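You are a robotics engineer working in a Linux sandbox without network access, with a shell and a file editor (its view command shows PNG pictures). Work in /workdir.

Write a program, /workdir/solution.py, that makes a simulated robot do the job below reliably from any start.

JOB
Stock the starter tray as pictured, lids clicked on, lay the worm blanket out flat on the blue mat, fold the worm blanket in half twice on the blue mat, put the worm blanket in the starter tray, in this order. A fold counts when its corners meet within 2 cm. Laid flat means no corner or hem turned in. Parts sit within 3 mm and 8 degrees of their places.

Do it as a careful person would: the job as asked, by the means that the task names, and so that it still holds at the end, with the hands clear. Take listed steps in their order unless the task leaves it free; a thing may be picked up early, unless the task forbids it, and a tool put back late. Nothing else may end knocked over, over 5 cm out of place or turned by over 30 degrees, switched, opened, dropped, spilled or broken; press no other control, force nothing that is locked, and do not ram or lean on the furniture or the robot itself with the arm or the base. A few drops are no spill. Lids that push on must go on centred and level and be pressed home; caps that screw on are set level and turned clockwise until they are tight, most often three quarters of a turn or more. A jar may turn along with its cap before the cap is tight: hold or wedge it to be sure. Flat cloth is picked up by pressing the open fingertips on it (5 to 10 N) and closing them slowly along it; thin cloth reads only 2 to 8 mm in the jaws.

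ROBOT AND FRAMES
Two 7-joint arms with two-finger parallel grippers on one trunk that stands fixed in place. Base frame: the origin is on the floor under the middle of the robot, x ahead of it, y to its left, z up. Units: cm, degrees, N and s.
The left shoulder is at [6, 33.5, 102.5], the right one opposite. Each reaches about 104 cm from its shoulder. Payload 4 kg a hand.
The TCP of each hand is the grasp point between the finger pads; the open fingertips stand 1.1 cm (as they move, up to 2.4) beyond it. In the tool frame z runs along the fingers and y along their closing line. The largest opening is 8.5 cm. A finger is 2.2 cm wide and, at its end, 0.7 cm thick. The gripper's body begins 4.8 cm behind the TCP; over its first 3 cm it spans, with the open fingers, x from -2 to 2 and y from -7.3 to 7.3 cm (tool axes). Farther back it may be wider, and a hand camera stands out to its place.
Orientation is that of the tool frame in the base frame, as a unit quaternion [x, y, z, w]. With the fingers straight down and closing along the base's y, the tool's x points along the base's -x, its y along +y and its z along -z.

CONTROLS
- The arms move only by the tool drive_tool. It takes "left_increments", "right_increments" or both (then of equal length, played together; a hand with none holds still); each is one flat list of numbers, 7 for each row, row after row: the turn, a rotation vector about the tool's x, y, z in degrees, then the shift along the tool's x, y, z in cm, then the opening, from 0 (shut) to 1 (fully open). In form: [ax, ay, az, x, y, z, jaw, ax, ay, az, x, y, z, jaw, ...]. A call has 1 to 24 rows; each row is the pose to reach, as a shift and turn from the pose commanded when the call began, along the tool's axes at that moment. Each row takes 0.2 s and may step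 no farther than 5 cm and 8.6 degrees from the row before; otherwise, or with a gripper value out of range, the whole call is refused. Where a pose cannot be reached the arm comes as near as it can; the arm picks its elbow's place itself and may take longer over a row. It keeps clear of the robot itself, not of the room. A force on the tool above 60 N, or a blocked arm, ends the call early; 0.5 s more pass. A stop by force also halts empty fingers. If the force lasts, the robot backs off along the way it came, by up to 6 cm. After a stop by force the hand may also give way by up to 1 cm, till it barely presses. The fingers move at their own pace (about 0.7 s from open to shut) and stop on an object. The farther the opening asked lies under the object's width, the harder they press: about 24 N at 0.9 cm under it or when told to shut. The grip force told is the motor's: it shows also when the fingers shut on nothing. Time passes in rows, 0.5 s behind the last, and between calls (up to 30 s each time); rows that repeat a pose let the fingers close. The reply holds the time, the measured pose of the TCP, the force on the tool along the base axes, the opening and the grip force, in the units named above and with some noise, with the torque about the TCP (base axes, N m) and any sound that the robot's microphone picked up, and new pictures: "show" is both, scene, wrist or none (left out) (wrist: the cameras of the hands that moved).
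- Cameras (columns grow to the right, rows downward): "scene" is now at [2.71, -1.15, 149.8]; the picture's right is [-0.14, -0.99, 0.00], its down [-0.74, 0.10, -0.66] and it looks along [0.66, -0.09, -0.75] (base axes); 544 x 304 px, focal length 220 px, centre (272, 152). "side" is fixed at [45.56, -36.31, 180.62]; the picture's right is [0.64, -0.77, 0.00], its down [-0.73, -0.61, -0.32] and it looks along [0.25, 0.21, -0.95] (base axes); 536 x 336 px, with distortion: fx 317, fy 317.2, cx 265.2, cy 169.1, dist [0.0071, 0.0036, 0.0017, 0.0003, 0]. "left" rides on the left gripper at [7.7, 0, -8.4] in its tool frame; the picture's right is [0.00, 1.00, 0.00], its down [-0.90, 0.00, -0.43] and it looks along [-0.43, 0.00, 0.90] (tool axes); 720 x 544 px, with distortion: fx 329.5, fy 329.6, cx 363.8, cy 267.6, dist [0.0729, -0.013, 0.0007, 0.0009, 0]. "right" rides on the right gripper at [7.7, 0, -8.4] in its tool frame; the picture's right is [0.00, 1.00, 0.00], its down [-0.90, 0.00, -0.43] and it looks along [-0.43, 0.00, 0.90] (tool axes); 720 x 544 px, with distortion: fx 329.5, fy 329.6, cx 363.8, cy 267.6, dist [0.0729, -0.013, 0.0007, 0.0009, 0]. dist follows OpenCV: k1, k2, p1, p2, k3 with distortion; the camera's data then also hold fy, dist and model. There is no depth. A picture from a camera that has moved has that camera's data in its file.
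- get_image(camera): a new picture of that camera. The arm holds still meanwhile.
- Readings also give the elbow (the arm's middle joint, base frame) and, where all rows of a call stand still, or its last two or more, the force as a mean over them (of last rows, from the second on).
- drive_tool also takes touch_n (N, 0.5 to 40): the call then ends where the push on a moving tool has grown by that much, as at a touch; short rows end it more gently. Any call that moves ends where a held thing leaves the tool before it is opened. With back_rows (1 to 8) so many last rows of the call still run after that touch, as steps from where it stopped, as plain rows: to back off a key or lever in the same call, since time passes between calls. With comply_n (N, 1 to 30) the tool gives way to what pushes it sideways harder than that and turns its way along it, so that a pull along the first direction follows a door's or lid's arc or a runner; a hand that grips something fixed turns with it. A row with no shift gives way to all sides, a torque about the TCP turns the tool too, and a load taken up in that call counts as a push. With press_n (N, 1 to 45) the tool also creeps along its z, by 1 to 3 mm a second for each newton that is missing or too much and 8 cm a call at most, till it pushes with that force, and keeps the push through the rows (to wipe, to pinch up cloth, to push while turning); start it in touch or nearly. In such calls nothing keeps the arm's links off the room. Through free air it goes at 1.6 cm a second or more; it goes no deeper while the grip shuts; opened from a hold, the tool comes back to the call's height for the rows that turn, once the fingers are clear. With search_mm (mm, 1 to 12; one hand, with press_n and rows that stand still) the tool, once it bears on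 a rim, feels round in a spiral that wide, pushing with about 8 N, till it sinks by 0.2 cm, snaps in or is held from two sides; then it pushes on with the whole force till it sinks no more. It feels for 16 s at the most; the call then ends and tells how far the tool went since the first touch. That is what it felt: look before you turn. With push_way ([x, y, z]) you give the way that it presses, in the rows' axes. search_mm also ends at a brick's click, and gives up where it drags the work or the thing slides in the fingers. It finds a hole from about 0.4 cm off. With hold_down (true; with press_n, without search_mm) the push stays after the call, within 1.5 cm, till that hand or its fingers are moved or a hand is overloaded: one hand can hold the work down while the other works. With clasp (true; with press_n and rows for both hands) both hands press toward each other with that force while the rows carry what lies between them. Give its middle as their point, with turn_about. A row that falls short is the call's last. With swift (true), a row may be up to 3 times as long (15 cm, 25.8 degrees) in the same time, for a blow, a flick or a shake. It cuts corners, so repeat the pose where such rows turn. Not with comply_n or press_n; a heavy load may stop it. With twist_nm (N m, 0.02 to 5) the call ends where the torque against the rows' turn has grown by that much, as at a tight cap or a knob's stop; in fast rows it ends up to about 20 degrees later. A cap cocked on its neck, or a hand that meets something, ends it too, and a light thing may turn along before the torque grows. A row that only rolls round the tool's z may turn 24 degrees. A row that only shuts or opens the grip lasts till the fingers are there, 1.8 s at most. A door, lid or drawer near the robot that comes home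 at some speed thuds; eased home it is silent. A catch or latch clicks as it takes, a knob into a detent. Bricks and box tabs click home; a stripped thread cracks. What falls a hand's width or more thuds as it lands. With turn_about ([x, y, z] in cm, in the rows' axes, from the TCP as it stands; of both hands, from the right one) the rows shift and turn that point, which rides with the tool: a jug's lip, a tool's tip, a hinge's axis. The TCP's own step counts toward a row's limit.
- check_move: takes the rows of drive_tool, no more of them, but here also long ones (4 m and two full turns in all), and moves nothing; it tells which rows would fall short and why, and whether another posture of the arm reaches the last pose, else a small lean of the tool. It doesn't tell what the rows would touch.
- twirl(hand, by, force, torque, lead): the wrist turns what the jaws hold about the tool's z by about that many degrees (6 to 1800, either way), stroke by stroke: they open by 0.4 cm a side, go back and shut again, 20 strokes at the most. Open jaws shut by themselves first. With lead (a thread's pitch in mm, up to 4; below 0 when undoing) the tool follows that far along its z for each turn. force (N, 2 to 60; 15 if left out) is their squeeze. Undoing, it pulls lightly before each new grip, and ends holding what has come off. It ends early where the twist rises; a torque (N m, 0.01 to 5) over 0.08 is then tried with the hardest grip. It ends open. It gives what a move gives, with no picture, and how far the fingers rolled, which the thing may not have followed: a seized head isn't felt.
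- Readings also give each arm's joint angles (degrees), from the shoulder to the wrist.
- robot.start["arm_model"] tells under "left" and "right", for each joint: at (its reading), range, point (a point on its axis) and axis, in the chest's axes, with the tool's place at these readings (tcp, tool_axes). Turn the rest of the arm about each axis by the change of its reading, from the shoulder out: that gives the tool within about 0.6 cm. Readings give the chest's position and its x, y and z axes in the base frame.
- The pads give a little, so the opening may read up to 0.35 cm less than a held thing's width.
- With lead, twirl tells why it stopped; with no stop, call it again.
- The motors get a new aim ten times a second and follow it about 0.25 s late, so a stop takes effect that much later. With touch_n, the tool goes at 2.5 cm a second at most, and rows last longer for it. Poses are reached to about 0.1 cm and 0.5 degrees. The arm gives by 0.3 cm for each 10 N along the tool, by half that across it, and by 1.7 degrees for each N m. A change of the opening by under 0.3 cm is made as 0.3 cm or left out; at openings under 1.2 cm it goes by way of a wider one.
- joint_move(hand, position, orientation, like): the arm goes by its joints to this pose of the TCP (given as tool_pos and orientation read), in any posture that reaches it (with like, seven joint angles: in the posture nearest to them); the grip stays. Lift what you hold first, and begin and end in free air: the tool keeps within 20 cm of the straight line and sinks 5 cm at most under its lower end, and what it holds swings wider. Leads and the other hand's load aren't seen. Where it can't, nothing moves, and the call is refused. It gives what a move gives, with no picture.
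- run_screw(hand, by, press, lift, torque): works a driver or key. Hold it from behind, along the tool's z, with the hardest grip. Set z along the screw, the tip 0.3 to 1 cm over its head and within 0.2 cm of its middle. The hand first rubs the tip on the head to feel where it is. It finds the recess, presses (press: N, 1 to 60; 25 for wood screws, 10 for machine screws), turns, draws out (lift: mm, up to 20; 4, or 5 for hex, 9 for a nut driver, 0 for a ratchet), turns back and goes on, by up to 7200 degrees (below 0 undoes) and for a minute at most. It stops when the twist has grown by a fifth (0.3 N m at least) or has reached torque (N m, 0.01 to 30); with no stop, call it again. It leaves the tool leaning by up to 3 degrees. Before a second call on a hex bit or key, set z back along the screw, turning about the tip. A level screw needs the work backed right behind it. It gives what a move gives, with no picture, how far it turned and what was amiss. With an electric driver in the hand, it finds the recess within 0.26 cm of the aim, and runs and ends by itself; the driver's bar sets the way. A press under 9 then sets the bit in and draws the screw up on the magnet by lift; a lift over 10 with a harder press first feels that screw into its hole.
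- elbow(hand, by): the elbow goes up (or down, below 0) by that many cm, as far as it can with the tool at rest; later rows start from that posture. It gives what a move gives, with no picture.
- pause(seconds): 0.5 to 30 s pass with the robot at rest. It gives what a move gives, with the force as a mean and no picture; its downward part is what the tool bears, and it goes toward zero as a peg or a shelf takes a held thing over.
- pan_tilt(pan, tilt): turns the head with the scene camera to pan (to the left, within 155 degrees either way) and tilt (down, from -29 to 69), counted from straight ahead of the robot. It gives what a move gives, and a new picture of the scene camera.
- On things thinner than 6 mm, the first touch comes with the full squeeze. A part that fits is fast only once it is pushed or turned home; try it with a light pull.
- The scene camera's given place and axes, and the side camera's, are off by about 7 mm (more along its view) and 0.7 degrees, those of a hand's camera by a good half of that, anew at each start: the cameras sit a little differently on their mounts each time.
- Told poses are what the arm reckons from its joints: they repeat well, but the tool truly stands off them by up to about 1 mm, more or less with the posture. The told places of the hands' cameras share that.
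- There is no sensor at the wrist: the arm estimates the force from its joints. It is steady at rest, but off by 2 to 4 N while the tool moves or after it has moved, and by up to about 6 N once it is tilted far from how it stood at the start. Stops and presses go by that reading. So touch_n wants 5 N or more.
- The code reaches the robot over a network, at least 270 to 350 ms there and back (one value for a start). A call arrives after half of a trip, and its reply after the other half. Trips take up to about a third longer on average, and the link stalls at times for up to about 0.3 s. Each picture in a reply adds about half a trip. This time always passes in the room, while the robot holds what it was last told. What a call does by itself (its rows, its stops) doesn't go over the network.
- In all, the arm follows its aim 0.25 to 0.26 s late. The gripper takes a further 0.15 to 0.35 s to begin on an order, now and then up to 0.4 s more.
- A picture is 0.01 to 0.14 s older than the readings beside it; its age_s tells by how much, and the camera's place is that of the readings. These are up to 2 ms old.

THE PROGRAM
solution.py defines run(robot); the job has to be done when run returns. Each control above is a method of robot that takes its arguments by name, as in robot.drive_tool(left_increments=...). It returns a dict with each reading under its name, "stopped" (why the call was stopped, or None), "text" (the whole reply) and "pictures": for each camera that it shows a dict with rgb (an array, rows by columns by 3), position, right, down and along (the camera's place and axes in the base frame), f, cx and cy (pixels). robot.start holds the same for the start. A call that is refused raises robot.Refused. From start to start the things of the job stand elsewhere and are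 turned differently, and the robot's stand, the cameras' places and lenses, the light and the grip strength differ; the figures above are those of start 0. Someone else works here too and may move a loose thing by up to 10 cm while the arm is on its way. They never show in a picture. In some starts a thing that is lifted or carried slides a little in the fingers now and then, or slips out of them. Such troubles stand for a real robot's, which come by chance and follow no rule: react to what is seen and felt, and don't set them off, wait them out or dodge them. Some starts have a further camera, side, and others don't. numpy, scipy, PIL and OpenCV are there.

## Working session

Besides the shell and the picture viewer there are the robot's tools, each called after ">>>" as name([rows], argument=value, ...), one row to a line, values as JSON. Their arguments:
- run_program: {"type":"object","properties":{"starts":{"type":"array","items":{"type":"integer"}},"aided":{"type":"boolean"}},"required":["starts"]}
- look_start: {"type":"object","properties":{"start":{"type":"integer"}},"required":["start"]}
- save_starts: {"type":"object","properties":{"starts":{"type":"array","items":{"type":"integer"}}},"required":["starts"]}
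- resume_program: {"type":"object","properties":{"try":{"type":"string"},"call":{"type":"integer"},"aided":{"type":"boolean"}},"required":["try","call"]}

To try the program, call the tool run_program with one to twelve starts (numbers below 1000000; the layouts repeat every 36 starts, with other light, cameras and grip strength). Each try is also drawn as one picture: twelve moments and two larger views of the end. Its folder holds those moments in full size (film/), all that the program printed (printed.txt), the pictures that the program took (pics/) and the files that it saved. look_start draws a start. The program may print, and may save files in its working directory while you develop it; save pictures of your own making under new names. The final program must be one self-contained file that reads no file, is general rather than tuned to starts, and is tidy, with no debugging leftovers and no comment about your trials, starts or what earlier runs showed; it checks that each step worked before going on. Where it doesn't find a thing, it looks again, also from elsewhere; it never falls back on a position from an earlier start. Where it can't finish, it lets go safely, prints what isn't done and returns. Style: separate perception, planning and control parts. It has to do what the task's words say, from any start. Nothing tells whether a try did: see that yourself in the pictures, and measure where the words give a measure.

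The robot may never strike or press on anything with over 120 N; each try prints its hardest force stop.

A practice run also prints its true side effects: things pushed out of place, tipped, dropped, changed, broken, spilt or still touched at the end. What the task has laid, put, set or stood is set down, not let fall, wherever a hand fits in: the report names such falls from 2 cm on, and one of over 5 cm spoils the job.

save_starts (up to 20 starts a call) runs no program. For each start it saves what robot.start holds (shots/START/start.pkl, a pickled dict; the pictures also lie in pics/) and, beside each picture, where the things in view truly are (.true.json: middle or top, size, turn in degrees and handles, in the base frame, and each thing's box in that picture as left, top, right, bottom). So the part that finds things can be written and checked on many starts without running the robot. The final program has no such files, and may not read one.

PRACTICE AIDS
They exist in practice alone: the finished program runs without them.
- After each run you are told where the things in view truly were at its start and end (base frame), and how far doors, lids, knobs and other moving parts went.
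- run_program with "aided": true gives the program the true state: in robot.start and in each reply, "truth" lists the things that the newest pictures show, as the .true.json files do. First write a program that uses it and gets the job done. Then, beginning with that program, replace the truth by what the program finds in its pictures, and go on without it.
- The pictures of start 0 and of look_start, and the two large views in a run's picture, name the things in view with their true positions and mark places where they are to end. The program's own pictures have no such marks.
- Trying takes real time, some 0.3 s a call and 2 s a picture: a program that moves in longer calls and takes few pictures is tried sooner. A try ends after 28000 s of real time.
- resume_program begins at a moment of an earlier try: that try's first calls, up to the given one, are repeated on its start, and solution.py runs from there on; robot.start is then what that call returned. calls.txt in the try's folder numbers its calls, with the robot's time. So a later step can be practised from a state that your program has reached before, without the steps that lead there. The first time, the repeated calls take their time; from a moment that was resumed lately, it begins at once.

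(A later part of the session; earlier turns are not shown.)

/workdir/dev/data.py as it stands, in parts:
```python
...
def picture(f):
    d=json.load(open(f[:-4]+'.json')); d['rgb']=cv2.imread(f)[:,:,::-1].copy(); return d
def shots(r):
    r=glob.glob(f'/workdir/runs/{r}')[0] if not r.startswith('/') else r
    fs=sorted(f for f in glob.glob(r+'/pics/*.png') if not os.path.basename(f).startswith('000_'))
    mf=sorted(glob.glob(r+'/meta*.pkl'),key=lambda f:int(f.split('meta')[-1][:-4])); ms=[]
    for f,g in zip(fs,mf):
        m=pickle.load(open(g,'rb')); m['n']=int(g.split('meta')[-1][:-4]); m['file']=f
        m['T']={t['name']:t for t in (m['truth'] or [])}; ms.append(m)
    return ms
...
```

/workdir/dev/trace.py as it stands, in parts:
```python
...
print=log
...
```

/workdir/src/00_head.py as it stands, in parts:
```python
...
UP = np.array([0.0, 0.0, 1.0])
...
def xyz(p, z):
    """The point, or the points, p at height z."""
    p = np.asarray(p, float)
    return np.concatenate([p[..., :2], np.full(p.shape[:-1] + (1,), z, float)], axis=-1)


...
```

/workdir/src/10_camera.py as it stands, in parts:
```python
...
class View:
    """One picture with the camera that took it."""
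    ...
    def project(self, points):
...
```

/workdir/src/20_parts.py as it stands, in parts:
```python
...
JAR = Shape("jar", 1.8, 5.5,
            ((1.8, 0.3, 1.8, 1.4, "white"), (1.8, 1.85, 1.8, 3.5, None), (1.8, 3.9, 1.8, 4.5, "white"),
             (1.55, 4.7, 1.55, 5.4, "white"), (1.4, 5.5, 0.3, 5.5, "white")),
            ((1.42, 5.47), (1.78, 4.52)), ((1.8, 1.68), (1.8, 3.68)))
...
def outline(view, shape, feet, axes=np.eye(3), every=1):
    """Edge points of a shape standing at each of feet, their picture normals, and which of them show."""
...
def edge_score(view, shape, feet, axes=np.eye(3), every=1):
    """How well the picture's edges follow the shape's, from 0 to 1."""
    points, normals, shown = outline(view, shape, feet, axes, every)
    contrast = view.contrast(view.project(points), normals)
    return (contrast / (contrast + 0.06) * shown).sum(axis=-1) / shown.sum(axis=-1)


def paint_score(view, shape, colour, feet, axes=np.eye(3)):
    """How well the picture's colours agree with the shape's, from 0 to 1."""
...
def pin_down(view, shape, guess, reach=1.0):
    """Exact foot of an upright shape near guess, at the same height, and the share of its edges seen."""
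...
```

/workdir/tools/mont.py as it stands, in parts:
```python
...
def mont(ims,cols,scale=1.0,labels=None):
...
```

```bash
cd /workdir && cat src/60_stock.py src/70_blanket.py
```

```text
# ======================================================================== the job: stocking the tray

TABLE_NEAR = 74.0                   # about; the true height is measured
WORK_AREA = (49, 92, -52, 30)       # x0, x1, y0, y1 of the table top within the right hand's reach


def attempt(step, tries, recover):
    """Run a step until it goes through without trouble."""
    for left in reversed(range(tries)):
        try:
            return step()
        except Trouble as trouble:
            print("trouble:", trouble)
            recover()
            if not left:
                raise


class Stocker:
    """Puts the containers in their rings and the lids on them, with the right hand."""

    TRAY_VIEWS = (((66, -28, 104), 0, 20), ((66, -40, 100), 0, 25), ((66, -10, 104), 20, 25))
    CONTAINER_VIEWS = (((68, -28, 97), 0, 0), ((65, -38, 98), -30, 0), ((64, -8, 98), 30, 8),
                       ((46, -25, 100), 0, 28), ((50, -2, 100), 30, 30), ((62, -30, 104), 0, 40))
    LID_VIEWS = (((56, -28, 100), 0, 20), ((58, -6, 102), 20, 25), ((70, -30, 102), 0, 25)) + CONTAINER_VIEWS

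    def __init__(self, arms):
        self.arms = arms
        self.table = TABLE_NEAR
        self.rings = {}
        self.filled = {colour: 0 for colour in KIT}     # parts in place at each ring
        self.tried = set()

    def view_from(self, tcp, yaw, pitch, jaw=None):
        self.arms.go("right", tcp, hand_axes(yaw, pitch), jaw)
        return self.arms.look("right")

    def find_tray(self):
        """Find the rings, and by them the table's height and the seat of the right camera."""
        for spot in self.TRAY_VIEWS:
            views = [self.view_from(*spot, FULL_OPEN)]
            rings = find_rings(views[0], self.table + TRAY_FLOOR, WORK_AREA)
            if rings is None:
                continue
            middle = np.mean(list(rings.values()), axis=0)
            for shift, yaw, pitch in (((-2, 1, 15), 0, 20), ((-5, -4, 15), 55, 20), ((-5, 5, 15), -55, 25), ((-5, 3, 19), 0, 42)):
                views.append(self.view_from(middle + shift, yaw, pitch))
            seated = seat_camera(views, rings)
            if seated:
                self.arms.mount["right"], self.rings = seated
                self.table = self.rings["red"][2] - TRAY_FLOOR
                return
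        raise Trouble("the tray's rings were not found")

    def follow_tray(self):
        """Find the tray again, by its rings and by what stands in them."""
        for spot in self.TRAY_VIEWS:
            view, seen = self.view_from(*spot, FULL_OPEN), {}
            for colour, ring in self.rings.items():
                level = self.filled[colour] - 1
                shape, up = (KIT[colour][level], seat_height(colour, level)) if level >= 0 else (RING, 0)
                foot, score = sweep(view, shape, colour, ring[2] + up, np.repeat(ring[:2], 2) + [-11, 11, -11, 11])
                if score > 0.15:
                    seen[colour] = foot - up * UP
            rings = refit(self.rings, seen)
            if rings:
                self.rings = rings
                return
        raise Trouble("the tray was not found again")

    def seated_parts(self):
        return [(ring, 2.0, KIT[colour][0].height + 0.6) for colour, ring in self.rings.items() if self.filled[colour]]

    def find_parts(self, colour, level):
        """Foot of the wanted loose part, and the other loose parts of its kind as obstacles."""
        loose = [c for c in KIT if self.filled[c] == level]
        found = {}
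        for count, spot in enumerate(self.LID_VIEWS if level else self.CONTAINER_VIEWS):
            view = self.view_from(*spot, FULL_OPEN)
            for c in loose:
                foot, score = sweep(view, KIT[c][level], c, self.table, WORK_AREA)
                if score > max((0.33, 0.5)[level], found.get(c, (None, 0))[1]):
                    found[c] = foot, score
            if colour in found and (len(found) == len(loose) or count >= 3):
                others = [(found[c][0], KIT[c][level].radius, KIT[c][level].height) for c in found if c != colour]
                return found[colour][0], others
        raise Trouble(f"the {colour} {KIT[colour][level].name} was not found")

    def take(self, colour, level):
        """Grip the part. Returns the grip, the part's foot and the obstacles about it."""
        arms, shape = self.arms, KIT[colour][level]
        foot, others = self.find_parts(colour, level)
        obstacles = others + self.seated_parts() + posts(self.rings, self.table)
        grip = plan_grip(shape, foot, self.rings[colour], obstacles)
        hover = grip.tcp(foot) + max(shape.height - grip.offset[2] + 4.0, 4.0) * UP
        arms.move({"right": [(xyz(hover, self.table + 16), grip.axes, grip.opening), (hover, None, None)]})
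        foot, seen = pin_down(arms.look("right"), shape, foot)
        if seen < 0.45:
            raise Trouble(f"the {colour} {shape.name} is no longer where it was seen")
        arms.go("right", xyz(grip.tcp(foot), hover[2]))
        if arms.go("right", grip.tcp(foot), step=0.5, touch_n=8):
            if arms.tcp("right")[2] > grip.tcp(foot)[2] + 0.5:
                raise Trouble("the fingers met something on their way down")
            arms.rise(["right"], 0.5)
        arms.go("right", jaw=2 * shape.radius - 1.1, hold=2)
        self.check_held(shape)
        held, seen = pin_down(arms.look("right"), shape, foot, 0.4)
        return grip, held if seen > 0.35 else foot, obstacles

    def holds(self, shape):
        return abs(self.arms.width("right") - 2 * shape.radius + 0.1) < 0.4

    def check_held(self, shape):
        if not self.holds(shape):
            raise Trouble(f"the {shape.name} is not in the fingers")

    def sight_seat(self, view, colour, level):
        """Foot of the empty ring, or of the container in it; the tray may have shifted."""
        shape = (RING, KIT[colour][0])[level]
        guess = self.rings[colour]
        if not level:
            guess, score = best_of(lambda p: match(view, RING, colour, p), box(guess, (2, 2, 0), 0.15))
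        foot, seen = pin_down(view, shape, guess, (0.2, 1.0)[level])
        if seen < 0.45 or (not level and score < 0.3):
            return None
        self.rings = {c: ring + foot - self.rings[colour] for c, ring in self.rings.items()}
        return foot

    def bring(self, colour, level):
        """Bring one part to its place and leave it there; failing that, set it back."""
        arms, shape = self.arms, KIT[colour][level]
        grip, foot, obstacles = self.take(colour, level)
        in_hand = arms.axes("right").T @ (foot - arms.tcp("right"))
        upright = turn(UP, -grip.yaw) @ arms.axes("right")
        seat_up, rim_up = seat_height(colour, level), (RING.height, LID_DEPTH)[level]
        seat = self.rings[colour] + seat_up * UP
        high = carry_height(foot, seat + [-4, 0, 0], obstacles + [(seat, 2.0, rim_up + 1)])
        try:
            for _ in range(4):
                arms.rise(["right"], high - (arms.tcp("right") + arms.axes("right") @ in_hand)[2], step=2.5)
                arms.go("right", xyz(self.rings[colour] + [-4, 0, 0], high) - upright @ in_hand, upright, step=2.5)
                self.check_held(shape)
                view = arms.look("right")
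                base = self.sight_seat(view, colour, level)
                held = sag(view, shape, arms.tcp("right") + arms.axes("right") @ in_hand)
                in_hand = arms.axes("right").T @ (held - arms.tcp("right"))
                if base is not None and self.seat_part(base + seat_up * UP - upright @ in_hand, rim_up, level):
                    return self.let_go(shape)
            raise Trouble(f"the {colour} {shape.name} would not go home")
        except Trouble:
            if self.holds(shape):
                self.set_back(grip, foot, high, in_hand)
            raise

    def seat_part(self, home, rim_up, level):
        """Lower the held part till the TCP is at home; a lid is also pressed on. Tells whether it got there."""
        arms, snaps = self.arms, self.arms.snaps

        def short():
            return arms.tcp("right")[2] - home[2]

        arms.move({"right": [(xyz(home, arms.tcp("right")[2]), None, None), (home + (rim_up + 0.7) * UP, None, None)]},
                  step=2.5, hold=1)
        arms.go("right", home - 0.7 * UP, step=0.4, touch_n=7)
        if short() > 0.45:
            arms.press_down(["right"], 8, 4)
        if short() > 0.55:
            arms.press_down(["right"], 10, 3, search_mm=4)
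        if level and short() < 0.7:
            arms.press_down(["right"], 24, 6)
            arms.press_down(["right"], 2, 6)
        return short() < 0.55 or arms.snaps > snaps

    def let_go(self, shape):
        self.arms.go("right", jaw=2 * shape.radius + 1.0, hold=2)
        self.arms.rise(["right"], 7, step=2)

    def set_back(self, grip, foot, high, in_hand):
        """Put the held part down where it came from."""
        arms = self.arms
        down = foot - grip.axes @ in_hand
        over = down + (high - foot[2]) * UP
        arms.move({"right": [(xyz(arms.tcp("right"), over[2]), None, None), (over, grip.axes, None),
                             (down + 1.5 * UP, None, None)]}, step=2.5)
        arms.go("right", down - 0.3 * UP, step=0.4, touch_n=6)
        arms.go("right", jaw=grip.opening, hold=2)

    def seen_in_place(self, colour, level):
        """Look whether the part stands at its place."""
        shape, place = KIT[colour][level], self.rings[colour] + seat_height(colour, level) * UP
        over = place + [-4, 0, shape.height + 5.5]
        for yaw in (0, 35):
            view = self.view_from(xyz(over, max(over[2], self.table + 13)), yaw, 25, FULL_OPEN)
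            foot, seen = pin_down(view, shape, place)
            if seen > 0.4 and dist(foot, place) < 0.9 and paint_score(view, shape, colour, foot) > 0.25:
                self.rings[colour] = xyz(foot, self.rings[colour][2])
                return True
        return False

    def click_lid(self, colour):
        """Push a lid that lies on its container home with the shut fingertips."""
        arms, snaps = self.arms, self.arms.snaps
        top = self.rings[colour] + (seat_height(colour, 1) + KIT[colour][1].height) * UP
        arms.move({"right": [toe_pose("right", top + up * UP, 0, 10, 0) for up in (7, 1.2)]}, step=2.5, hold=2)
        arms.press_down(["right"], 32, 12)
        arms.press_down(["right"], 4, 6)
        proud = arms.toe("right")[2] - top[2]
        arms.rise(["right"], 6)
        if arms.snaps == snaps and proud > 0.15:
            raise Trouble(f"the {colour} lid did not click on")

    def install(self, colour, level):
        snaps, tried = self.arms.snaps, (colour, level) in self.tried
        self.tried.add((colour, level))
        if tried:
            self.follow_tray()
        if not (tried and self.seen_in_place(colour, level)):
            self.bring(colour, level)
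            if not self.seen_in_place(colour, level):
                raise Trouble(f"the {colour} {KIT[colour][level].name} is not seen in its place")
        if level and self.arms.snaps == snaps:
            self.click_lid(colour)
        self.filled[colour] = level + 1

    def back_off(self):
        """After trouble: open the fingers and lift the hand clear."""
        self.arms.go("right", jaw=max(self.arms.jaw["right"], self.arms.width("right") + 1.0), hold=2)
        self.arms.go("right", xyz(self.arms.tcp("right"), max(self.arms.tcp("right")[2], self.table + 16)), step=3)

    def stock(self):
        attempt(self.find_tray, 2, self.back_off)
        for level in (0, 1):
            for colour in sorted(KIT, key=lambda c: -self.rings[c][0]):
                attempt(lambda: self.install(colour, level), 6, self.back_off)

# ======================================================================== the job: the blanket


class Folder:
    """Lays the blanket out, folds it and packs it, with both hands."""

    MAT_AREA = (45, 100, -25, 45)
    SURVEYS = {"left": (((63, 11, 109), 0, 15), ((56, 11, 116), 0, 25)),
               "right": (((62, 3, 106), 20, 20), ((56, 0, 114), 20, 28))}

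    def __init__(self, arms, stocker):
        self.arms = arms
        self.stocker = stocker
        self.mat = None

    # ---- looking

    def view_from(self, hand, tcp, yaw, pitch):
        self.arms.go(hand, tcp, hand_axes(yaw, pitch), FULL_OPEN)
        return self.arms.look(hand)

    def find_mat(self):
        """Find the mat with the right camera, and by its border the seat of the left one."""
        views = {}
        for hand in reversed(HANDS):
            self.arms.rest(OTHER[hand])
            views[hand] = [self.view_from(hand, *spot) for spot in self.SURVEYS[hand]]
        for view in views["right"] + views["left"]:
            mat = find_mat(view, self.stocker.table + MAT_THICK, self.MAT_AREA)
            seated = mat and seat_on_mat(mat, views["right"], views["left"])
            if seated:
                self.mat, self.arms.mount["left"] = seated
                return
        raise Trouble("the blue mat was not found")

    def survey(self, hand="left", spots=None):
        for spot in spots or self.SURVEYS[hand]:
            outline = find_blanket(self.view_from(hand, *spot), self.mat, tray_corners(self.stocker.rings))
            if outline:
                return outline
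        raise Trouble("the blanket was not found")

    def obstacles(self):
        return posts(self.stocker.rings, self.stocker.table) + self.stocker.seated_parts()

    # ---- taking and leaving

    def approach(self, pinches):
        return {hand: [pinch.pose(self.mat.z + up) for up in (14, 5)] for hand, pinch in pinches.items()}

    def take(self, pinches):
        """Pinch each corner, after a close look at it."""
        arms, z = self.arms, self.mat.z
        arms.move(self.approach(pinches))
        for hand, pinch in pinches.items():
            if dist(arms.tcp(hand), pinch.pose(z + 5)[0]) > 2:
                raise Trouble("a corner is out of reach")
            tip = find_tip(arms.look(hand, close=True), self.mat, pinch.corner)
            if tip is None and pinch.corner.flaw < 4:
                raise Trouble("a corner is no longer where it was seen")
            if tip is not None:
                pinch.corner = replace(pinch.corner, place=tip)
        arms.move({hand: [pinch.pose(z + up) for up in (2.5, 0.5)] for hand, pinch in pinches.items()}, step=1.5)
        arms.press_down(pinches, 6, 3)
        arms.press_down(pinches, 6, 4, jaw=0, hold=1)
        arms.rise(pinches, 0.5, hold=2)
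        self.check_held(pinches)

    def check_held(self, hands):
        if any(self.arms.width(hand) < 0.08 for hand in hands):
            raise Trouble("the blanket is not in the fingers")

    def let_go(self, hands):
        self.arms.grip(hands, 4.4, least_rows=3, hold=1)
        self.arms.rise(hands, 9, step=3)

    def held_bar(self):
        """The bar between the toes, and the hands' yaws counted from it."""
        bar = Bar.between({hand: self.arms.toe(hand) for hand in HANDS})
        return bar, {hand: self.arms.yaw(hand) - bar.angle for hand in HANDS}

    def back_off(self):
        """After trouble: lay down what still hangs in the fingers, and take the hands away."""
        arms = self.arms
        holding = [hand for hand in HANDS if arms.jaw[hand] < 1 and arms.width(hand) > 0.08]
        for hand in HANDS:
            if hand not in holding:
                arms.go(hand, xyz(arms.tcp(hand), max(arms.tcp(hand)[2], self.mat.z + 14)), jaw=4.4)
                arms.rest(hand)
        if holding:
            places = {hand: self.mat.at(-6, 12 * SIDE[hand]) for hand in holding}
            heights = (max([self.mat.z + 8] + [arms.toe(hand)[2] for hand in holding]), self.mat.z + 2)
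            arms.move({hand: [toe_pose(hand, xyz(place, z), radial(hand, place)) for z in heights]
                       for hand, place in places.items()}, step=3)
            self.let_go(holding)
            arms.rest(*holding)

    # ---- laying out

    def draw_strip(self, hand):
        """Let the blanket hang from one hand, and draw it out across the mat toward that hand's side."""
        arms, side = self.arms, SIDE[hand]

        def pose(left, up, yaw, pitch):
            return toe_pose(hand, xyz(self.mat.at(-11.5, side * left - 4.5), self.mat.z + up), -side * yaw, pitch)

        arms.move({hand: [(arms.tcp(hand) + 16 * UP, None, None), pose(-19, 44, 50, 40)]}, step=4, hold=1)
        self.check_held([hand])
        arms.move({hand: [pose(-20, 39, 50, 40), pose(17, 6, 85, 25), pose(23, 1.5, 85, 25)]}, step=3)

    def take_diagonal(self, outline):
        """Pass the blanket from hand to hand by its lowest point, till the two hold opposite corners."""
        arms, z = self.arms, self.mat.z
        hand, pinch = plan_first_pinch(outline, z, self.obstacles())
        arms.rest(OTHER[hand])
        self.take({hand: pinch})
        for count in range(6):
            self.draw_strip(hand)
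            free = OTHER[hand]
            strip = self.survey(free, [(xyz(self.mat.at(-13.5, 12 * SIDE[free] - 4.5), z + up), 0, 15) for up in (26, 32)])
            tail = strip.farthest(arms.toe(hand)[:2])
            opposite = dist(tail.place, arms.toe(hand)[:2]) > 40 - 0.6 * count
            if not opposite:
                self.let_go([hand])
                arms.rest(hand)
            self.take({free: plan_pinch(free, replace(tail, flaw=9), z, 1.6, 5.5)})
            if opposite:
                return
            hand = free
        raise Trouble("two opposite corners were not found")

    def open_up(self, outline):
        """From a heap: hang the blanket by its diagonal and lay it down doubled, which shows the other two corners."""
        arms = self.arms
        self.take_diagonal(outline)
        held, yaws = self.held_bar()
        self.swing(*plan_doubling(self.mat, held), yaws)
        self.let_go(["left"])
        corner = plan_next_corner(self.survey(), arms.toe("right")[:2])
        if corner is None:
            return self.let_go(["right"])
        self.take({"left": plan_pinch("left", corner, self.mat.z)})
        self.spread(SHORT, 1)

    def swing(self, lifting, laying, yaws):
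        self.arms.move(bar_paths(lifting, yaws), step=3.2, hold=3)
        self.check_held(HANDS)
        self.arms.move(bar_paths(laying, yaws), step=2.4)

    def spread(self, hem, body):
        held, yaws = self.held_bar()
        self.swing(*plan_spreading(self.mat, held, hem, body), yaws)
        self.let_go(HANDS)

    def improve(self, outline):
        """Spread the blanket from its best hem, or open it up anew if it shows none."""
        for hem in plan_hems(outline, self.mat, self.obstacles())[:4]:
            if self.arms.can_move(self.approach(hem.pinches)):
                self.take(hem.pinches)
                return self.spread(hem.length, hem.body)
        return self.open_up(outline)
```

```bash
cd /workdir && cat exp/c1.py dev/trace.py dev/load.py dev/data.py dev/mock.py dev/build.sh tools/cl.py tools/tr.py tools/show.py
```

```text
def feat(o,tag=''):
    c=o.frame(); log('FEAT',tag,'cover %.2f'%o.cover,'sides',np.round([dist(c[i].place,c[(i+1)%4].place) for i in range(4)],1).tolist(),'flaw',[round(q.flaw,1) for q in c],'bulge',[round(o.bulge(c[i],c[(i+1)%4]),1) for i in range(4)],'at',[np.round(q.place,1).tolist() for q in c])
    s=sorted(dist(c[i].place,c[(i+1)%4].place) for i in range(4))
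    return s
def named(o):
    c=o.frame(); m=np.mean([q.place for q in c],axis=0)
    return {(int(np.sign(q.place[0]-m[0])),int(np.sign(q.place[1]-m[1]))):q for q in c}
class X(Folder):
    def survey(s,*a,**k):
        o=Folder.survey(s,*a,**k); note(s.arms,'survey'); return o
    def spread(s,hem,body):
        arms=s.arms; log('SPREAD',hem,body,s.rel)
        held,yaws=s.held_bar(); s.swing(*plan_spreading(s.mat,held,hem,body),yaws); note(arms,'drawn')
        bar=s.held_bar()[0]; s.last={h:arms.toe(h)[:2] for h in HANDS}
        if s.rel=='press':
            arms.press_down(HANDS,4,3); arms.press_down(HANDS,4,6,jaw=4.4,hold=1); arms.rise(HANDS,9,step=3)
        elif s.rel=='pull':
            out={h:xyz(unit(SIDE[h]*way(bar.angle)-body*square(way(bar.angle))),0) for h in HANDS}
            arms.grip(HANDS,1.4,hold=2); arms.move({h:[(arms.tcp(h)+3*out[h]-0.2*UP,None,None),(arms.tcp(h)+3*out[h]+9*UP,None,4.4)] for h in HANDS},step=1.0)
        else: s.let_go(HANDS)
        note(arms,'released')
    def smooth(s,corners,how,z=0):
        arms=s.arms; P={h:plan_pinch(h,c,s.mat.z) for h,c in corners.items()}; z=s.mat.z+z
        def at(h,deep,up,jaw=0):
            p=P[h]; mid=xyz(p.corner.place+deep*p.corner.inward,z+up); t=toe_pose(h,mid,p.yaw,15,jaw); return t
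        if how=='brush':
            arms.move({h:[at(h,5.5,6),at(h,5.5,2.5),at(h,4.5,0.5)] for h in P},step=2.5); arms.move({h:[at(h,-2,0.5)] for h in P},step=1.2)
        else:
            d={'pat':1.8,'spread':2.5,'wipe':2.6}[how]
            arms.move({h:[at(h,d,7),at(h,d,2.5),at(h,d,0.8)] for h in P},step=2.5); arms.press_down(P,4,4)
            if how=='spread': arms.press_down(P,4,6,jaw=4.0,hold=1)
            if how=='wipe':
                down=unit(sum(arms.axes(h).T@-UP for h in P))
                arms.move({h:[(arms.tcp(h)-xyz(2.0*P[h].corner.inward,0),None,None)] for h in P},step=0.4,press_n=3,push_way=down.tolist())
        arms.rise(P,8,step=2.5); note(arms,'after '+how)
    def fold(s,o,tops,bottoms,share,layers):
        arms=s.arms; C=named(o); z=s.mat.z
        P={h:plan_pinch(h,C[tops[h]],z,*((1.5,4.4) if layers==1 else (1.9,5.6))) for h in HANDS}
        log('FOLD',layers,share,{h:(round(p.yaw),round(p.strain)) for h,p in P.items()})
        arms.can_move(s.approach(P)); s.take(P); note(arms,'pinched')
        low={h:C[bottoms[h]] for h in HANDS}
        goals={h:xyz(low[h].place+0.8*low[h].inward,z+0.6+0.5*layers) for h in HANDS}
        for sh in (share,share/2,0):
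            turns={h:sh*wrap(heading(low[h].inward)-heading(P[h].corner.inward)) for h in HANDS}
            path=plan_fold({h:arms.toe(h) for h in HANDS},{h:arms.yaw(h) for h in HANDS},goals,turns)
            if arms.can_move({h:p[2::3]+p[-1:] for h,p in path.items()}): break
        arms.move(path,hold=1); note(arms,'over'); log('toes',{h:(arms.toe(h),round(arms.yaw(h))) for h in HANDS},'low',{h:low[h].place for h in HANDS})
        for h in HANDS: arms.look(h,True)
        arms.grip(HANDS,4.4,least_rows=3,hold=1); arms.rise(HANDS,6,step=2); note(arms,'released')
        for h in HANDS: arms.look(h,True)
        s.smooth(low,'brush',0.3*layers)
        for h in HANDS: arms.look(h,True)
        s.smooth(low,'pat',0.3*layers)
        arms.rest('right'); o=s.survey(); feat(o,'folded'); return o
    def pack(s,o):
        arms=s.arms; C=named(o); z=s.mat.z
        middle,along,inward=tray_frame(s.stocker.rings); centre=middle+17.3*inward
        s.take({'left':plan_pinch('left',C[-1,1],z,2.3,6.5),'right':plan_pinch('right',C[-1,-1],z,2.3,6.5)}); note(arms,'pinched')
        held,yaws=s.held_bar(); floor=s.stocker.table+TRAY_FLOOR
        bar=lambda ahead,up:Bar(xyz(centre+ahead*along,floor+up),heading(inward),held.span+0.3)
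        lifting=[held,replace(held,middle=held.middle+[8,-2,11]),replace(held,middle=held.middle+[9,-6,18]),bar(8,18)]
        s.swing(lifting,[lifting[-1],bar(8,11),bar(-2,3),bar(-5,1.0)],yaws); note(arms,'in tray')
        arms.grip(HANDS,4.0,least_rows=3,hold=1); arms.rise(HANDS,12,step=2.5); note(arms,'released')
        arms.rest('left'); s.stocker.view_from((70,-27,100),0,15,8.5); arms.rest('right'); note(arms,'END')
def main(robot):
    a=begin(robot); k=which(robot)
    for h in HANDS: a.unwind(h)
    st=Stocker(a)
    try: st.stock()
    except Trouble as e: log('GAVE UP',e)
    log('STOCKED',st.filled,a.mount,'table',st.table)
    f=X(a,st); f.rel=('plain','press','pull')[k%3]; f.find_mat(); log('MAT',f.mat,a.mount)
    for it in range(7):
        try:
            a.rest('right'); o=f.survey(); s=feat(o,'it%d'%it)
            if s[0]>SHORT-1.8 and s[2]>LONG-2.3 and o.cover>0.9 and it>0 and abs(named(o)[1,1].place[1]-named(o)[1,-1].place[1])>32: break
            f.improve(o)
        except Trouble as e: log('TROUBLE',e); f.back_off()
    else: return log('NOT FLAT')
    c=o.frame(); f.smooth({h:min(c,key=lambda q:dist(q.place,f.last[h])) for h in HANDS},('spread','wipe')[k%2])
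    a.rest('right'); o=f.survey(); feat(o,'smoothed')
    share=(0,0.5,1)[k//4]
    o=f.fold(o,{'left':(1,-1),'right':(-1,-1)},{'left':(1,1),'right':(-1,1)},share,1)
    o=f.fold(o,{'left':(1,1),'right':(1,-1)},{'left':(-1,1),'right':(-1,-1)},share,2)
    st.follow_tray(); f.pack(o)

# ---------------- DEV TRACE
import builtins,sys,pickle,time as _time
np.set_printoptions(precision=2,suppress=True,linewidth=220)
_L=open('log.txt','w')
def log(*a): builtins.print(*a,file=_L,flush=True)
print=log
def _who():
    f=sys._getframe(2); o=[]
    while f and len(o)<3:
        n=f.f_code.co_name
        if n not in('_drive','move','go','look','<lambda>','attempt','rise','view_from','press_down','grip','call','<dictcomp>','<listcomp>'): o.append(f'{n}:{f.f_lineno}' if not o else n)
        if n=='run': break
        f=f.f_back
    return '<'.join(o)
def truth(rep,name='worm blanket'):
    for t in rep.get('truth',[]):
        if t['name']==name: return t
class Trace:
    def __init__(s,r): s.r=r; s.start=r.start; s.Refused=r.Refused; s.n=0; s.t0=_time.time(); s.last=r.start; s.arms=None; s.truth=r.start
    def __getattr__(s,name):
        def call(**kw):
            s.n+=1; rep=getattr(s.r,name)(**kw); who=_who()
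            if name=='check_move':
                log(f'{s.n} CHECK {who}',rep['text'][:200].replace('\n',' / ')); return rep
            if rep.get('truth'): s.truth=rep
            b=truth(rep); bs=''
            if b and (b['own_corners'],b['lies_open'])!=s.__dict__.get('b'): s.b=(b['own_corners'],b['lies_open']); bs=f" | B {b['own_corners']} open {b['lies_open']} top {b['top_z']}"
            if name=='get_image':
                log(f'{s.n} PIC {who} {kw["camera"]}'+bs)
                pickle.dump(dict(who=who,cam=kw['camera'],truth=rep.get('truth'),mount=s.arms and s.arms.mount),open('meta%03d.pkl'%s.n,'wb'))
                return rep
            s.last=rep; hs=[h for h in HANDS if h+'_increments' in kw or kw.get('hand')==h]
            o=' '.join(f"{h[0]}{np.array(rep[h+'_tool_pos'])} F{np.round(rep[h+'_wrist_force']).astype(int)} w{rep[h+'_gripper_width']} g{rep[h+'_grip_force']:.0f}" for h in hs)
            opt={k:v for k,v in kw.items() if k in('touch_n','press_n','search_mm','swift')}
            extra=[l for l in rep['text'].split('\n') if not l.startswith(('t:','left_','right_','chest','head','stopped','left joints','right joints'))]
            log(f"{s.n} t{rep['t']:.0f}/{_time.time()-s.t0:.0f} {who} {opt or ''} {o}",('STOP '+rep['stopped'][:110].split(';')[0]) if rep['stopped'] else '',('TEXT '+' / '.join(extra)[:260]) if extra else '',bs)
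            if name=='drive_tool' and not rep['stopped'] and 'press_n' not in kw:
                for h in hs:
                    R=Rotation.from_quat(s.prev[h+'_orientation']).as_matrix() if 'prev' in s.__dict__ else None
                    if R is not None:
                        e=dist(np.array(s.prev[h+'_tool_pos'])+R@kw[h+'_increments'][-4:-1],rep[h+'_tool_pos'])
                        if e>0.7: log('   SHORT',h,round(e,1),rep[h+'_joint angles'])
            s.prev=rep
            return rep
        return call
def which(robot):
    K=[(52.85,12.69),(44.82,10.34),(51.49,17.3),(43.72,14.29),(43.27,15.67),(53.64,8.77),(44.62,11.04),(50.53,20.01),(53.75,8.04),(45.02,9.46),(43.84,13.92),(52.65,13.62)]
    return int(np.argmin(np.linalg.norm(np.array(K)-robot.start['left_tool_pos'][:2],axis=1)))
def note(arms,tag):
    b=truth(arms.robot.truth)
    if not b: return log('TRUE',tag,'none')
    c=np.array(b['own_corners']); e=[dist(c[i],c[j]) for i,j in((0,1),(1,2),(2,3),(3,0),(0,2),(1,3))]
    log('TRUE',tag,b['own_corners'],'open',b['lies_open'],'top',b['top_z'],'dist',np.round(e,1).tolist())
    return c
def begin(robot):
    t=Trace(robot); a=Arms(t); t.arms=a; return a

def run(robot):
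    import traceback
    try: main(robot)
    except Exception: log(traceback.format_exc()); builtins.print('CRASH',traceback.format_exc().strip().split('\n')[-1])
import sys,glob,time
sys.path[:0]=['/workdir/tools','/workdir/dev']
from data import *; from mont import mont
for _f in sorted(glob.glob('/workdir/src/*.py')): exec(compile(open(_f).read(),_f,'exec'))
np.set_printoptions(precision=2,suppress=True,linewidth=200)
NAMES={'green feed jar':(JAR,'green'),'blue grit jar':(JAR,'blue'),'red lime jar':(JAR,'red'),'worm tea bottle':(BOTTLE,'yellow'),'green jar lid':(LID,'green'),'blue jar lid':(LID,'blue'),'red jar lid':(LID,'red'),'yellow bottle cap':(CAP,'yellow')}
import json,glob,pickle,os,cv2,numpy as np
def picture(f):
    d=json.load(open(f[:-4]+'.json')); d['rgb']=cv2.imread(f)[:,:,::-1].copy(); return d
def shots(r):
    r=glob.glob(f'/workdir/runs/{r}')[0] if not r.startswith('/') else r
    fs=sorted(f for f in glob.glob(r+'/pics/*.png') if not os.path.basename(f).startswith('000_'))
    mf=sorted(glob.glob(r+'/meta*.pkl'),key=lambda f:int(f.split('meta')[-1][:-4])); ms=[]
    for f,g in zip(fs,mf):
        m=pickle.load(open(g,'rb')); m['n']=int(g.split('meta')[-1][:-4]); m['file']=f
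        m['T']={t['name']:t for t in (m['truth'] or [])}; ms.append(m)
    return ms
def run9(s,run='009'):
    r=f'/workdir/runs/{run}_start{s}'
    fs=sorted(f for f in glob.glob(r+'/pics/*.png') if not os.path.basename(f).startswith('000_'))
    ms=[pickle.load(open(f,'rb')) for f in sorted(glob.glob(r+'/meta*.pkl'))]
    names=[]; n=None
    for l in open(r+'/log.txt'):
        if l.startswith('====='): n=l[6:].split(' [')[0]
        if l.startswith('PIC'): names.append(n)
    for f,m,n in zip(fs,ms,names): m['file']=f; m['name']=n; m['T']={t['name']:t for t in m['truth'] if 'centre' in t}
    return ms
# kinematic stand-in that draws a scripted blanket; only to catch slips in the code
import sys,os,pickle,numpy as np,cv2
from scipy.spatial.transform import Rotation as Rot
os.makedirs('/tmp/mock',exist_ok=True); os.chdir('/tmp/mock')
G={}; exec(compile(open('/workdir/solution.py').read(),'solution.py','exec'),G)
SH={'heap':[(60,0),(63,-3),(70,2),(74,10),(68,18),(61,14)],'strip':[(60,-13),(65,5),(60,27),(54,8)],'tri':[(56,-15),(75,0),(68,6),(74,14),(56,26)],
 'skew':[(55,-10),(81,-10),(80,26),(62,25),(55,15)],'flat':[(54.7,-9),(80.9,-9),(80.9,27.3),(54.7,27.3)],'f1':[(54.7,9),(80.9,9),(80.9,27.3),(54.7,27.3)],'f2':[(54.7,9),(68,9),(68,27.3),(54.7,27.3)]}
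class R:
    class Refused(Exception): pass
    def __init__(s,seq):
        s.p={'left':np.array([52.85,12.69,100.75]),'right':np.array([44.,-31,104])}; s.R={h:Rot.from_quat([0,1,0,0]).as_matrix() for h in s.p}; s.j={h:8.5 for h in s.p}; s.t=0; s.seq=list(seq); s.cur=seq[0]; s.start=s.rep(); s.worst=0
    def rep(s):
        d=dict(t=s.t,stopped=None,text='t: 0')
        for h in s.p: d.update({h+'_tool_pos':np.round(s.p[h],2).tolist(),h+'_orientation':Rot.from_matrix(s.R[h]).as_quat().tolist(),h+'_wrist_force':[0,0,0],h+'_gripper_width':round(max(s.j[h],0.3),2),h+'_grip_force':0,h+'_joint angles':[0]*7})
        return d
    def joint_move(s,hand,position,orientation,like=None): s.p[hand]=np.array(position,float); s.R[hand]=Rot.from_quat(orientation).as_matrix(); return s.rep()
    def check_move(s,**k): return dict(text='every row is in reach')
    def pause(s,seconds): return s.rep()
    def drive_tool(s,**k):
        for h in s.p:
            if h+'_increments' in k:
                a=np.array(k[h+'_increments']).reshape(-1,7); assert 1<=len(a)<=24; b=np.vstack([np.zeros(7),a])
                assert np.linalg.norm(np.diff(b[:,3:6],axis=0),axis=1).max()<=5.0
                r=Rot.from_rotvec(b[:,:3],degrees=True); assert np.degrees((r[:-1].inv()*r[1:]).magnitude()).max()<=8.6
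                for row in a:
                    w=np.linalg.norm(s.p[h]+s.R[h]@row[3:6]-31*(s.R[h]@Rot.from_rotvec(row[:3],degrees=True).as_matrix())[:,2]-G['SHOULDER'][h])
                    if w>71.5: G['log']('   FAR',h,round(w,1),s.p[h]+s.R[h]@row[3:6])
                s.p[h]=s.p[h]+s.R[h]@a[-1,3:6]; s.R[h]=s.R[h]@r[-1].as_matrix(); s.j[h]=a[-1,6]*8.5
        s.t+=len(a)*0.2+1; return s.rep()
    def get_image(s,camera):
        h=camera; R=s.R[h]; d=dict(position=s.p[h]+R@[7.7,0,-8.4],right=R@[0,1,0],down=R@[-.9028,0,-.43],along=R@[-.43,0,.9028],f=329.5,cx=363.8,cy=267.6)
        f=sys._getframe()
        while f and f.f_code.co_name not in('survey',): f=f.f_back
        if f and s.seq: s.cur=s.seq.pop(0)
        u,v=np.meshgrid(np.arange(720),np.arange(544)); ray=d['along']+((u-363.8)/329.5)[...,None]*d['right']+((v-267.6)/329.5)[...,None]*d['down']
        P=d['position']+ray*((74.2-d['position'][2])/np.minimum(ray[...,2],-.01))[...,None]
        T=np.full((1200,1400,3),200,np.uint8); g=lambda q:np.round((np.array(q,float)[:,::-1]-[-60,10])*10).astype(np.int32)
        cv2.fillPoly(T,[g([(53.5,-12),(89.5,-12),(89.5,31),(53.5,31)])],(50,90,160)); cv2.fillPoly(T,[g(SH[s.cur])],(170,125,80))
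        d['rgb']=cv2.remap(T,((P[...,1]+60)*10).astype(np.float32),((P[...,0]-10)*10).astype(np.float32),1); r=s.rep(); r['pictures']={h:d}; return r
def stock(s): s.rings={c:np.array([x,-42.8,74.35]) for c,x in zip(G['KIT'],(85.7,80.6,75.5,70.4))}; s.filled={c:2 for c in s.rings}
G['Stocker'].stock=stock; G['Stocker'].follow_tray=lambda s:None
G['run'](R(sys.argv[1].split(',')))
#!/bin/bash
# dev build: all source parts except the final run(), the trace, and an experiment
cd /workdir; cat $(ls src/*.py | grep -v 90_) dev/trace.py "$@" > solution.py; python -c "import ast;ast.parse(open('solution.py').read())"
import sys,re,glob
run=sys.argv[1]; pat=sys.argv[3] if len(sys.argv)>3 else 'SPREAD|TROUBLE|FOLD|NOT FLAT|TRUE (survey|after|over|released|END|in tray)|FEAT|toes'
for s in sys.argv[2].split(','):
    print('==',s)
    for l in open(f'/workdir/runs/{run}_start{s}/log.txt'):
        if re.match(pat,l):
            l=l.replace('np.float64','').replace('array','').replace("'",'')
            l=re.sub(r'\((-?[\d.]+)\)',r'\1',l); l=l.replace(', ',' ').replace('] [','|').replace('[[','[').replace(']]',']').replace('TRUE ','')
            if l.startswith('FEAT'): l=l.split(' at ')[0]+'\n'
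            print(' ',l[:190],end='' if l.endswith('\n') and len(l)<=190 else '\n')
import sys,re
run,ss,pat,n=sys.argv[1],sys.argv[2],sys.argv[3],int(sys.argv[4])
def short(l):
    l=re.sub(r' t\d+/\d+','',l.rstrip()); l=re.sub(r' \| B.*','',l) if len(sys.argv)<6 else l; l=re.sub(r'\s+',' ',l); l=l.replace('[ ','[').replace(' ]',']').replace("'",'')
    l=re.sub(r'^(\d+ \w+):\d+<(\w+)<?\S*',r'\1<\2',l); return l[:210 if len(sys.argv)<6 else 300]
for s in ss.split(','):
    L=[l for l in open(f'/workdir/runs/{run}_start{s}/log.txt') if ' PIC ' not in l]
    for i,l in enumerate(L):
        if re.search(pat,l):
            print('==',s); [print('  ',short(x)) for x in L[max(0,i-n):i+1]]
# show.py run start pattern first count cols scale [crop] -> v/a.png ; marks true blanket corners
exec(open('/workdir/dev/load.py').read())
import re
def marked(m,crop=None):
    d=picture(m['file']); v=View(d,(m['mount'] or {}).get(m['cam'])); im=d['rgb'][:,:,::-1].copy()
    im=np.clip(im.astype(float)*min(2.0,200/np.percentile(im,95)),0,255).astype(np.uint8)
    b=m['T'].get('worm blanket')
    if b:
        for i,c in enumerate(b['own_corners']):
            u=v.project(np.array(c)).astype(int); cv2.circle(im,tuple(u),3,(0,0,255),-1); cv2.putText(im,str(i),tuple(u+[4,-4]),0,0.6,(0,255,0),2)
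    return im if crop is None else im[crop[2]:crop[3],crop[0]:crop[1]]
def pick(run,s,pat): return [m for m in shots(f'{run}_start{s}') if re.search(pat,m['who']+' '+m['cam'])]
if __name__=='__main__':
    run,ss,pat,sl,cols,scale=sys.argv[1:7]; crop=[int(x) for x in sys.argv[7].split(',')] if len(sys.argv)>7 else None
    ims=[];lab=[]
    for s in ss.split(','):
        ms=pick(run,s,pat); ms=eval(f'ms[{sl}]') if ':' in sl else [ms[int(i)] for i in sl.split(',') if -len(ms)<=int(i)<len(ms)]
        for m in ms: ims.append(marked(m,crop)); lab.append(f"s{s} #{m['n']} {m['cam'][0]} {m['who'].split('<')[0]}")
    cv2.imwrite('v/a.png',mont(ims,int(cols),float(scale),lab))
```

```bash
cd /workdir && cat > /tmp/a.py <<'E'
exec(open('/workdir/dev/load.py').read())
ims=[];lab=[]
for s in range(12):
    ms=[m for m in shots(f'014_start{s}') if 'seen_in_place' in m['who']]
    for m in ms[:2]:
        d=picture(m['file']); v=View(d,m['mount']['right'])
        t=m['T'].get('green feed jar')
        if not t: print(s,'no truth'); continue
        c=np.array(t['centre']); place=xyz(c,74.35)
        foot,seen=pin_down(v,JAR,place)
        print(s,m['n'],c,foot,round(seen,2),round(float(paint_score(v,JAR,'green',foot)),2),round(float(edge_score(v,JAR,foot)),2))
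        im=d['rgb'][:,:,::-1].copy(); u=v.project(foot+2.5*UP).astype(int)
        p,n,sh=outline(v,JAR,foot)
        for q in v.project(p[sh]).astype(int): im[np.clip(q[1],0,543),np.clip(q[0],0,719)]=(0,0,255)
        x0=np.clip(u[0]-110,0,500);y0=np.clip(u[1]-110,0,324)
        ims.append(im[y0:y0+220,x0:x0+220]); lab.append(f's{s} {m["n"]}')
cv2.imwrite('v/a.png',mont(ims[:12],4,1.3,lab[:12]))
E
python /tmp/a.py
```

```text
0 29 [ 85.6 -42.8  77.1] [ 85.71 -42.86  74.35] 0.79 0.0 0.78
0 31 [ 85.6 -42.8  77.1] [ 85.7  -42.89  74.35] 0.9 0.0 0.78
1 29 [ 85.7 -42.8  77.1] [ 85.89 -42.91  74.35] 0.73 0.0 0.76
1 31 [ 85.7 -42.8  77.1] [ 85.88 -42.9   74.35] 0.88 0.0 0.8
2 29 [ 85.7 -42.8  77.1] [ 85.76 -42.81  74.35] 0.91 0.0 0.81
2 31 [ 85.7 -42.8  77.1] [ 85.72 -42.82  74.35] 0.96 0.0 0.82
3 29 [ 85.6 -42.8  77.1] [ 85.52 -42.82  74.35] 0.93 0.0 0.78
3 31 [ 85.6 -42.8  77.1] [ 85.51 -42.79  74.35] 0.89 0.0 0.77
4 31 [ 85.6 -42.7  77.1] [ 85.6  -42.61  74.35] 0.68 0.0 0.75
4 33 [ 85.6 -42.7  77.1] [ 85.63 -42.6   74.35] 0.9 0.0 0.74
5 31 [ 85.7 -42.7  77.1] [ 85.67 -42.74  74.35] 0.82 0.0 0.77
5 33 [ 85.7 -42.7  77.1] [ 85.68 -42.71  74.35] 0.89 0.0 0.77
6 27 [ 59.3 -23.   75.8] [ 58.3  -24.    74.35] 0.0 0.0 0.0
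6 29 [ 59.3 -23.   75.8] [ 58.3  -24.    74.35] 0.0 0.0 0.0
7 31 [ 85.7 -43.   77.1] [ 85.57 -42.99  74.35] 0.66 0.0 0.71
7 33 [ 85.7 -43.   77.1] [ 85.57 -43.08  74.35] 0.89 0.01 0.78
8 31 [ 85.7 -42.8  77.1] [ 85.8  -42.84  74.35] 0.69 0.0 0.73
8 33 [ 85.7 -42.8  77.1] [ 85.79 -42.89  74.35] 0.84 0.0 0.8
9 29 [ 85.7 -42.7  77.1] [ 85.71 -42.72  74.35] 0.93 0.0 0.79
9 31 [ 85.7 -42.7  77.1] [ 85.7  -42.75  74.35] 0.89 0.0 0.78
10 29 [ 85.6 -42.8  77.1] [ 85.64 -42.84  74.35] 0.85 0.0 0.77
10 31 [ 85.6 -42.8  77.1] [ 85.62 -42.83  74.35] 0.97 0.01 0.82
11 29 [ 85.6 -42.8  77.1] [ 85.7  -42.73  74.35] 0.75 0.0 0.77
11 31 [ 85.6 -42.8  77.1] [ 85.71 -42.74  74.35] 0.86 0.01 0.79
```

View /workdir/v/a.png

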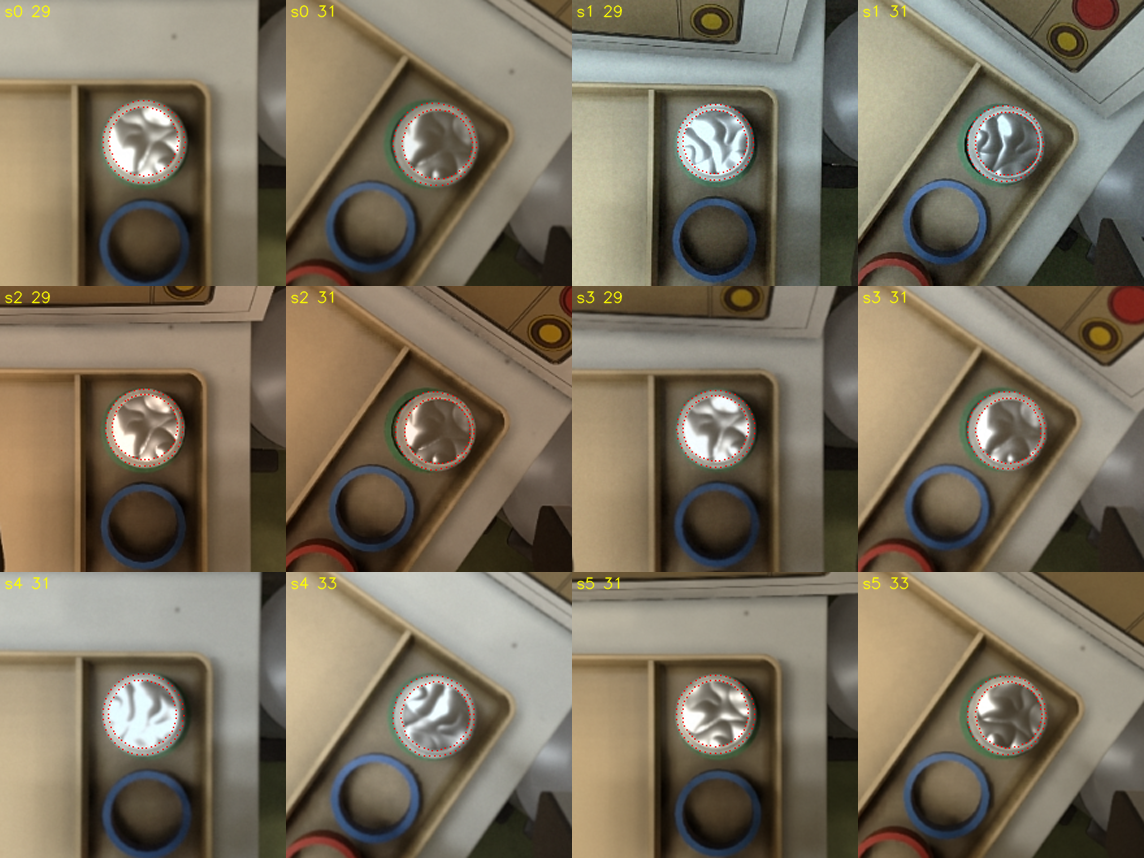

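```bash
cd /workdir && sed -n 12,32p runs/014_start6/log.txt | cut -c1-260; grep -l "left the tool" runs/*/log.txt; grep -h "left the tool" runs/*/log.txt | cut -c1-200 | head -40; python - <<'E'
import pickle,glob
f=glob.glob('/workdir/shots/*/start.pkl')[0]
d=pickle.load(open(f,'rb'))
for j in d['arm_model']['right']['joints'] if 'joints' in d['arm_model']['right'] else d['arm_model']['right'].items(): print(j)
E
```

```text
12 PIC find_tray:982<stock<main right
13 t40/64 find_parts:1014<take<bring  r[ 68.03 -28.04  97.  ] F[1 0 0] w8.53 g0   
14 PIC find_parts:1014<take<bring right
15 t44/72 take:1031<bring<install  r[ 62.18 -19.27  83.45] F[ 0 -1  2] w5.0 g0   
16 PIC take:1032<bring<install right
17 t46/75 take:1035<bring<install  r[ 62.31 -19.22  83.4 ] F[0 0 1] w5.0 g0   
18 t49/78 take:1036<bring<install {'touch_n': 8} r[ 62.4  -19.21  79.29] F[0 0 2] w5.0 g0   
19 t51/81 take:1040<bring<install  r[ 62.4  -19.23  79.3 ] F[ 1 -1  2] w3.52 g35   
20 PIC take:1042<bring<install right
21 t53/85 bring:1075<install<stock  r[ 62.4  -19.17  85.96] F[ 1 -1  0] w2.48 g0 STOP stopped in row 3 (right hand): the held thing left the tool  
trouble: stopped in row 3 (right hand): the held thing left the tool
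22 t55/87 back_off:1162<stock<main  r[ 62.4  -19.17  85.96] F[ 1 -1  0] w3.48 g0   
23 t56/88 back_off:1163<stock<main  r[ 62.32 -19.19  89.94] F[ 1  0 -1] w3.48 g0   
24 t58/90 follow_tray:993<install<stock  r[ 66.03 -27.89 104.04] F[0 0 0] w8.53 g0   
25 PIC follow_tray:993<install<stock right
26 t61/94 seen_in_place:1128<install<stock  r[ 81.73 -42.84  86.81] F[-1  1  0] w8.53 g0   
27 PIC seen_in_place:1128<install<stock right
28 t63/99 seen_in_place:1128<install<stock  r[ 81.58 -42.73  86.96] F[0 0 0] w8.53 g0   
29 PIC seen_in_place:1128<install<stock right
30 t67/104 find_parts:1014<take<bring  r[ 68.05 -28.06  96.98] F[1 1 1] w8.53 g0   
31 PIC find_parts:1014<take<bring right
runs/008_start5/log.txt
runs/008_start8/log.txt
runs/009_start5/log.txt
runs/009_start6/log.txt
runs/011_start13/log.txt
runs/014_start10/log.txt
runs/014_start6/log.txt
runs/014_start9/log.txt
   stopped: stopped in row 7 (right hand): the held thing left the tool; the commanded pose is now the
   stopped: stopped in row 5 (left hand): the held thing left the tool; the commanded pose is now the 
   stopped: stopped in row 3 (right hand): the held thing left the tool; the commanded pose is now the
   stopped: stopped in row 4 (right hand): the held thing left the tool; the commanded pose is now the
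   stopped: stopped in row 4 (right hand): the held thing left the tool; the commanded pose is now the
   stopped: stopped in row 4 (right hand): the held thing left the tool; the commanded pose is now the
90 t203/289 put:638<stock<main  r[ 63.19 -46.27  89.13] F[-1  1  0] w2.49 g0 STOP stopped in row 4 (right hand): the held thing left the tool  
trouble: stopped in row 4 (right hand): the held thing left the tool
101 t219/310 put:638<stock<main  r[ 63.21 -46.71  89.01] F[-1  1  1] w2.52 g0 STOP stopped in row 4 (right hand): the held thing left the tool  
trouble: stopped in row 4 (right hand): the held thing left the tool
254 t531/1029 draw_strip:1279<take_diagonal<open_up  r[59.74 -3.01 90.95] F[2 0 0] w0.0 g27 STOP stopped in row 15 (right hand): the held thing left the tool   | B [[53.6, 8.7, 74.3], [63.4, 20.8, 74.
TROUBLE stopped in row 15 (right hand): the held thing left the tool
372 t782/1783 draw_strip:1277<take_diagonal<open_up  r[ 57.54  11.4  110.1 ] F[0 0 0] w0.0 g26 STOP stopped in row 11 (right hand): the held thing left the tool   | B [[57.4, 5.9, 74.3], [58.2, 31.1, 
TROUBLE stopped in row 11 (right hand): the held thing left the tool
21 t53/85 bring:1075<install<stock  r[ 62.4  -19.17  85.96] F[ 1 -1  0] w2.48 g0 STOP stopped in row 3 (right hand): the held thing left the tool  
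trouble: stopped in row 3 (right hand): the held thing left the tool
345 t739/1956 take:1236<fold<main  l[79.37 -8.1  76.93] F[ 0 -1  1] w0.32 g11 r[ 56.33 -10.1   77.1 ] F[0 2 1] w0.0 g30 STOP stopped in row 3 (right hand): the held thing left the tool   | B [[79.8, -
<run_path>.Trouble: stopped in row 3 (right hand): the held thing left the tool
('at', [-48.25, 37.09, -89.05, 91.55, 37.03, 88.22, 138.11])
('range', [[-175.0, 175.0], [-126.0, 126.0], [-175.0, 175.0], [2.0, 145.0], [-175.0, 175.0], [-117.0, 117.0], [-175.0, 175.0]])
('point', [[6.0, -33.0, -12.84], [5.6, -33.36, 0.0], [13.57, -43.25, 16.78], [21.69, -52.33, 33.95], [36.86, -38.02, 33.68], [44.72, -30.93, 33.34], [44.69, -30.91, 16.6]])
('axis', [[0.0, 0.0, 1.0], [0.746, 0.6659, 0.0], [-0.4016, 0.4499, -0.7977], [-0.5188, 0.606, 0.603], [-0.7436, -0.6679, 0.0315], [-0.6682, 0.744, 0.0012], [0.0011, -0.0006, 1.0]])
('slides', [False, False, False, False, False, False, False])
('tcp', [44.68, -30.9, 2.39])
('tool_axes', [[-1.0, -0.0008, 0.0011], [-0.0008, 1.0, 0.0006], [-0.0011, 0.0006, -1.0]])
```

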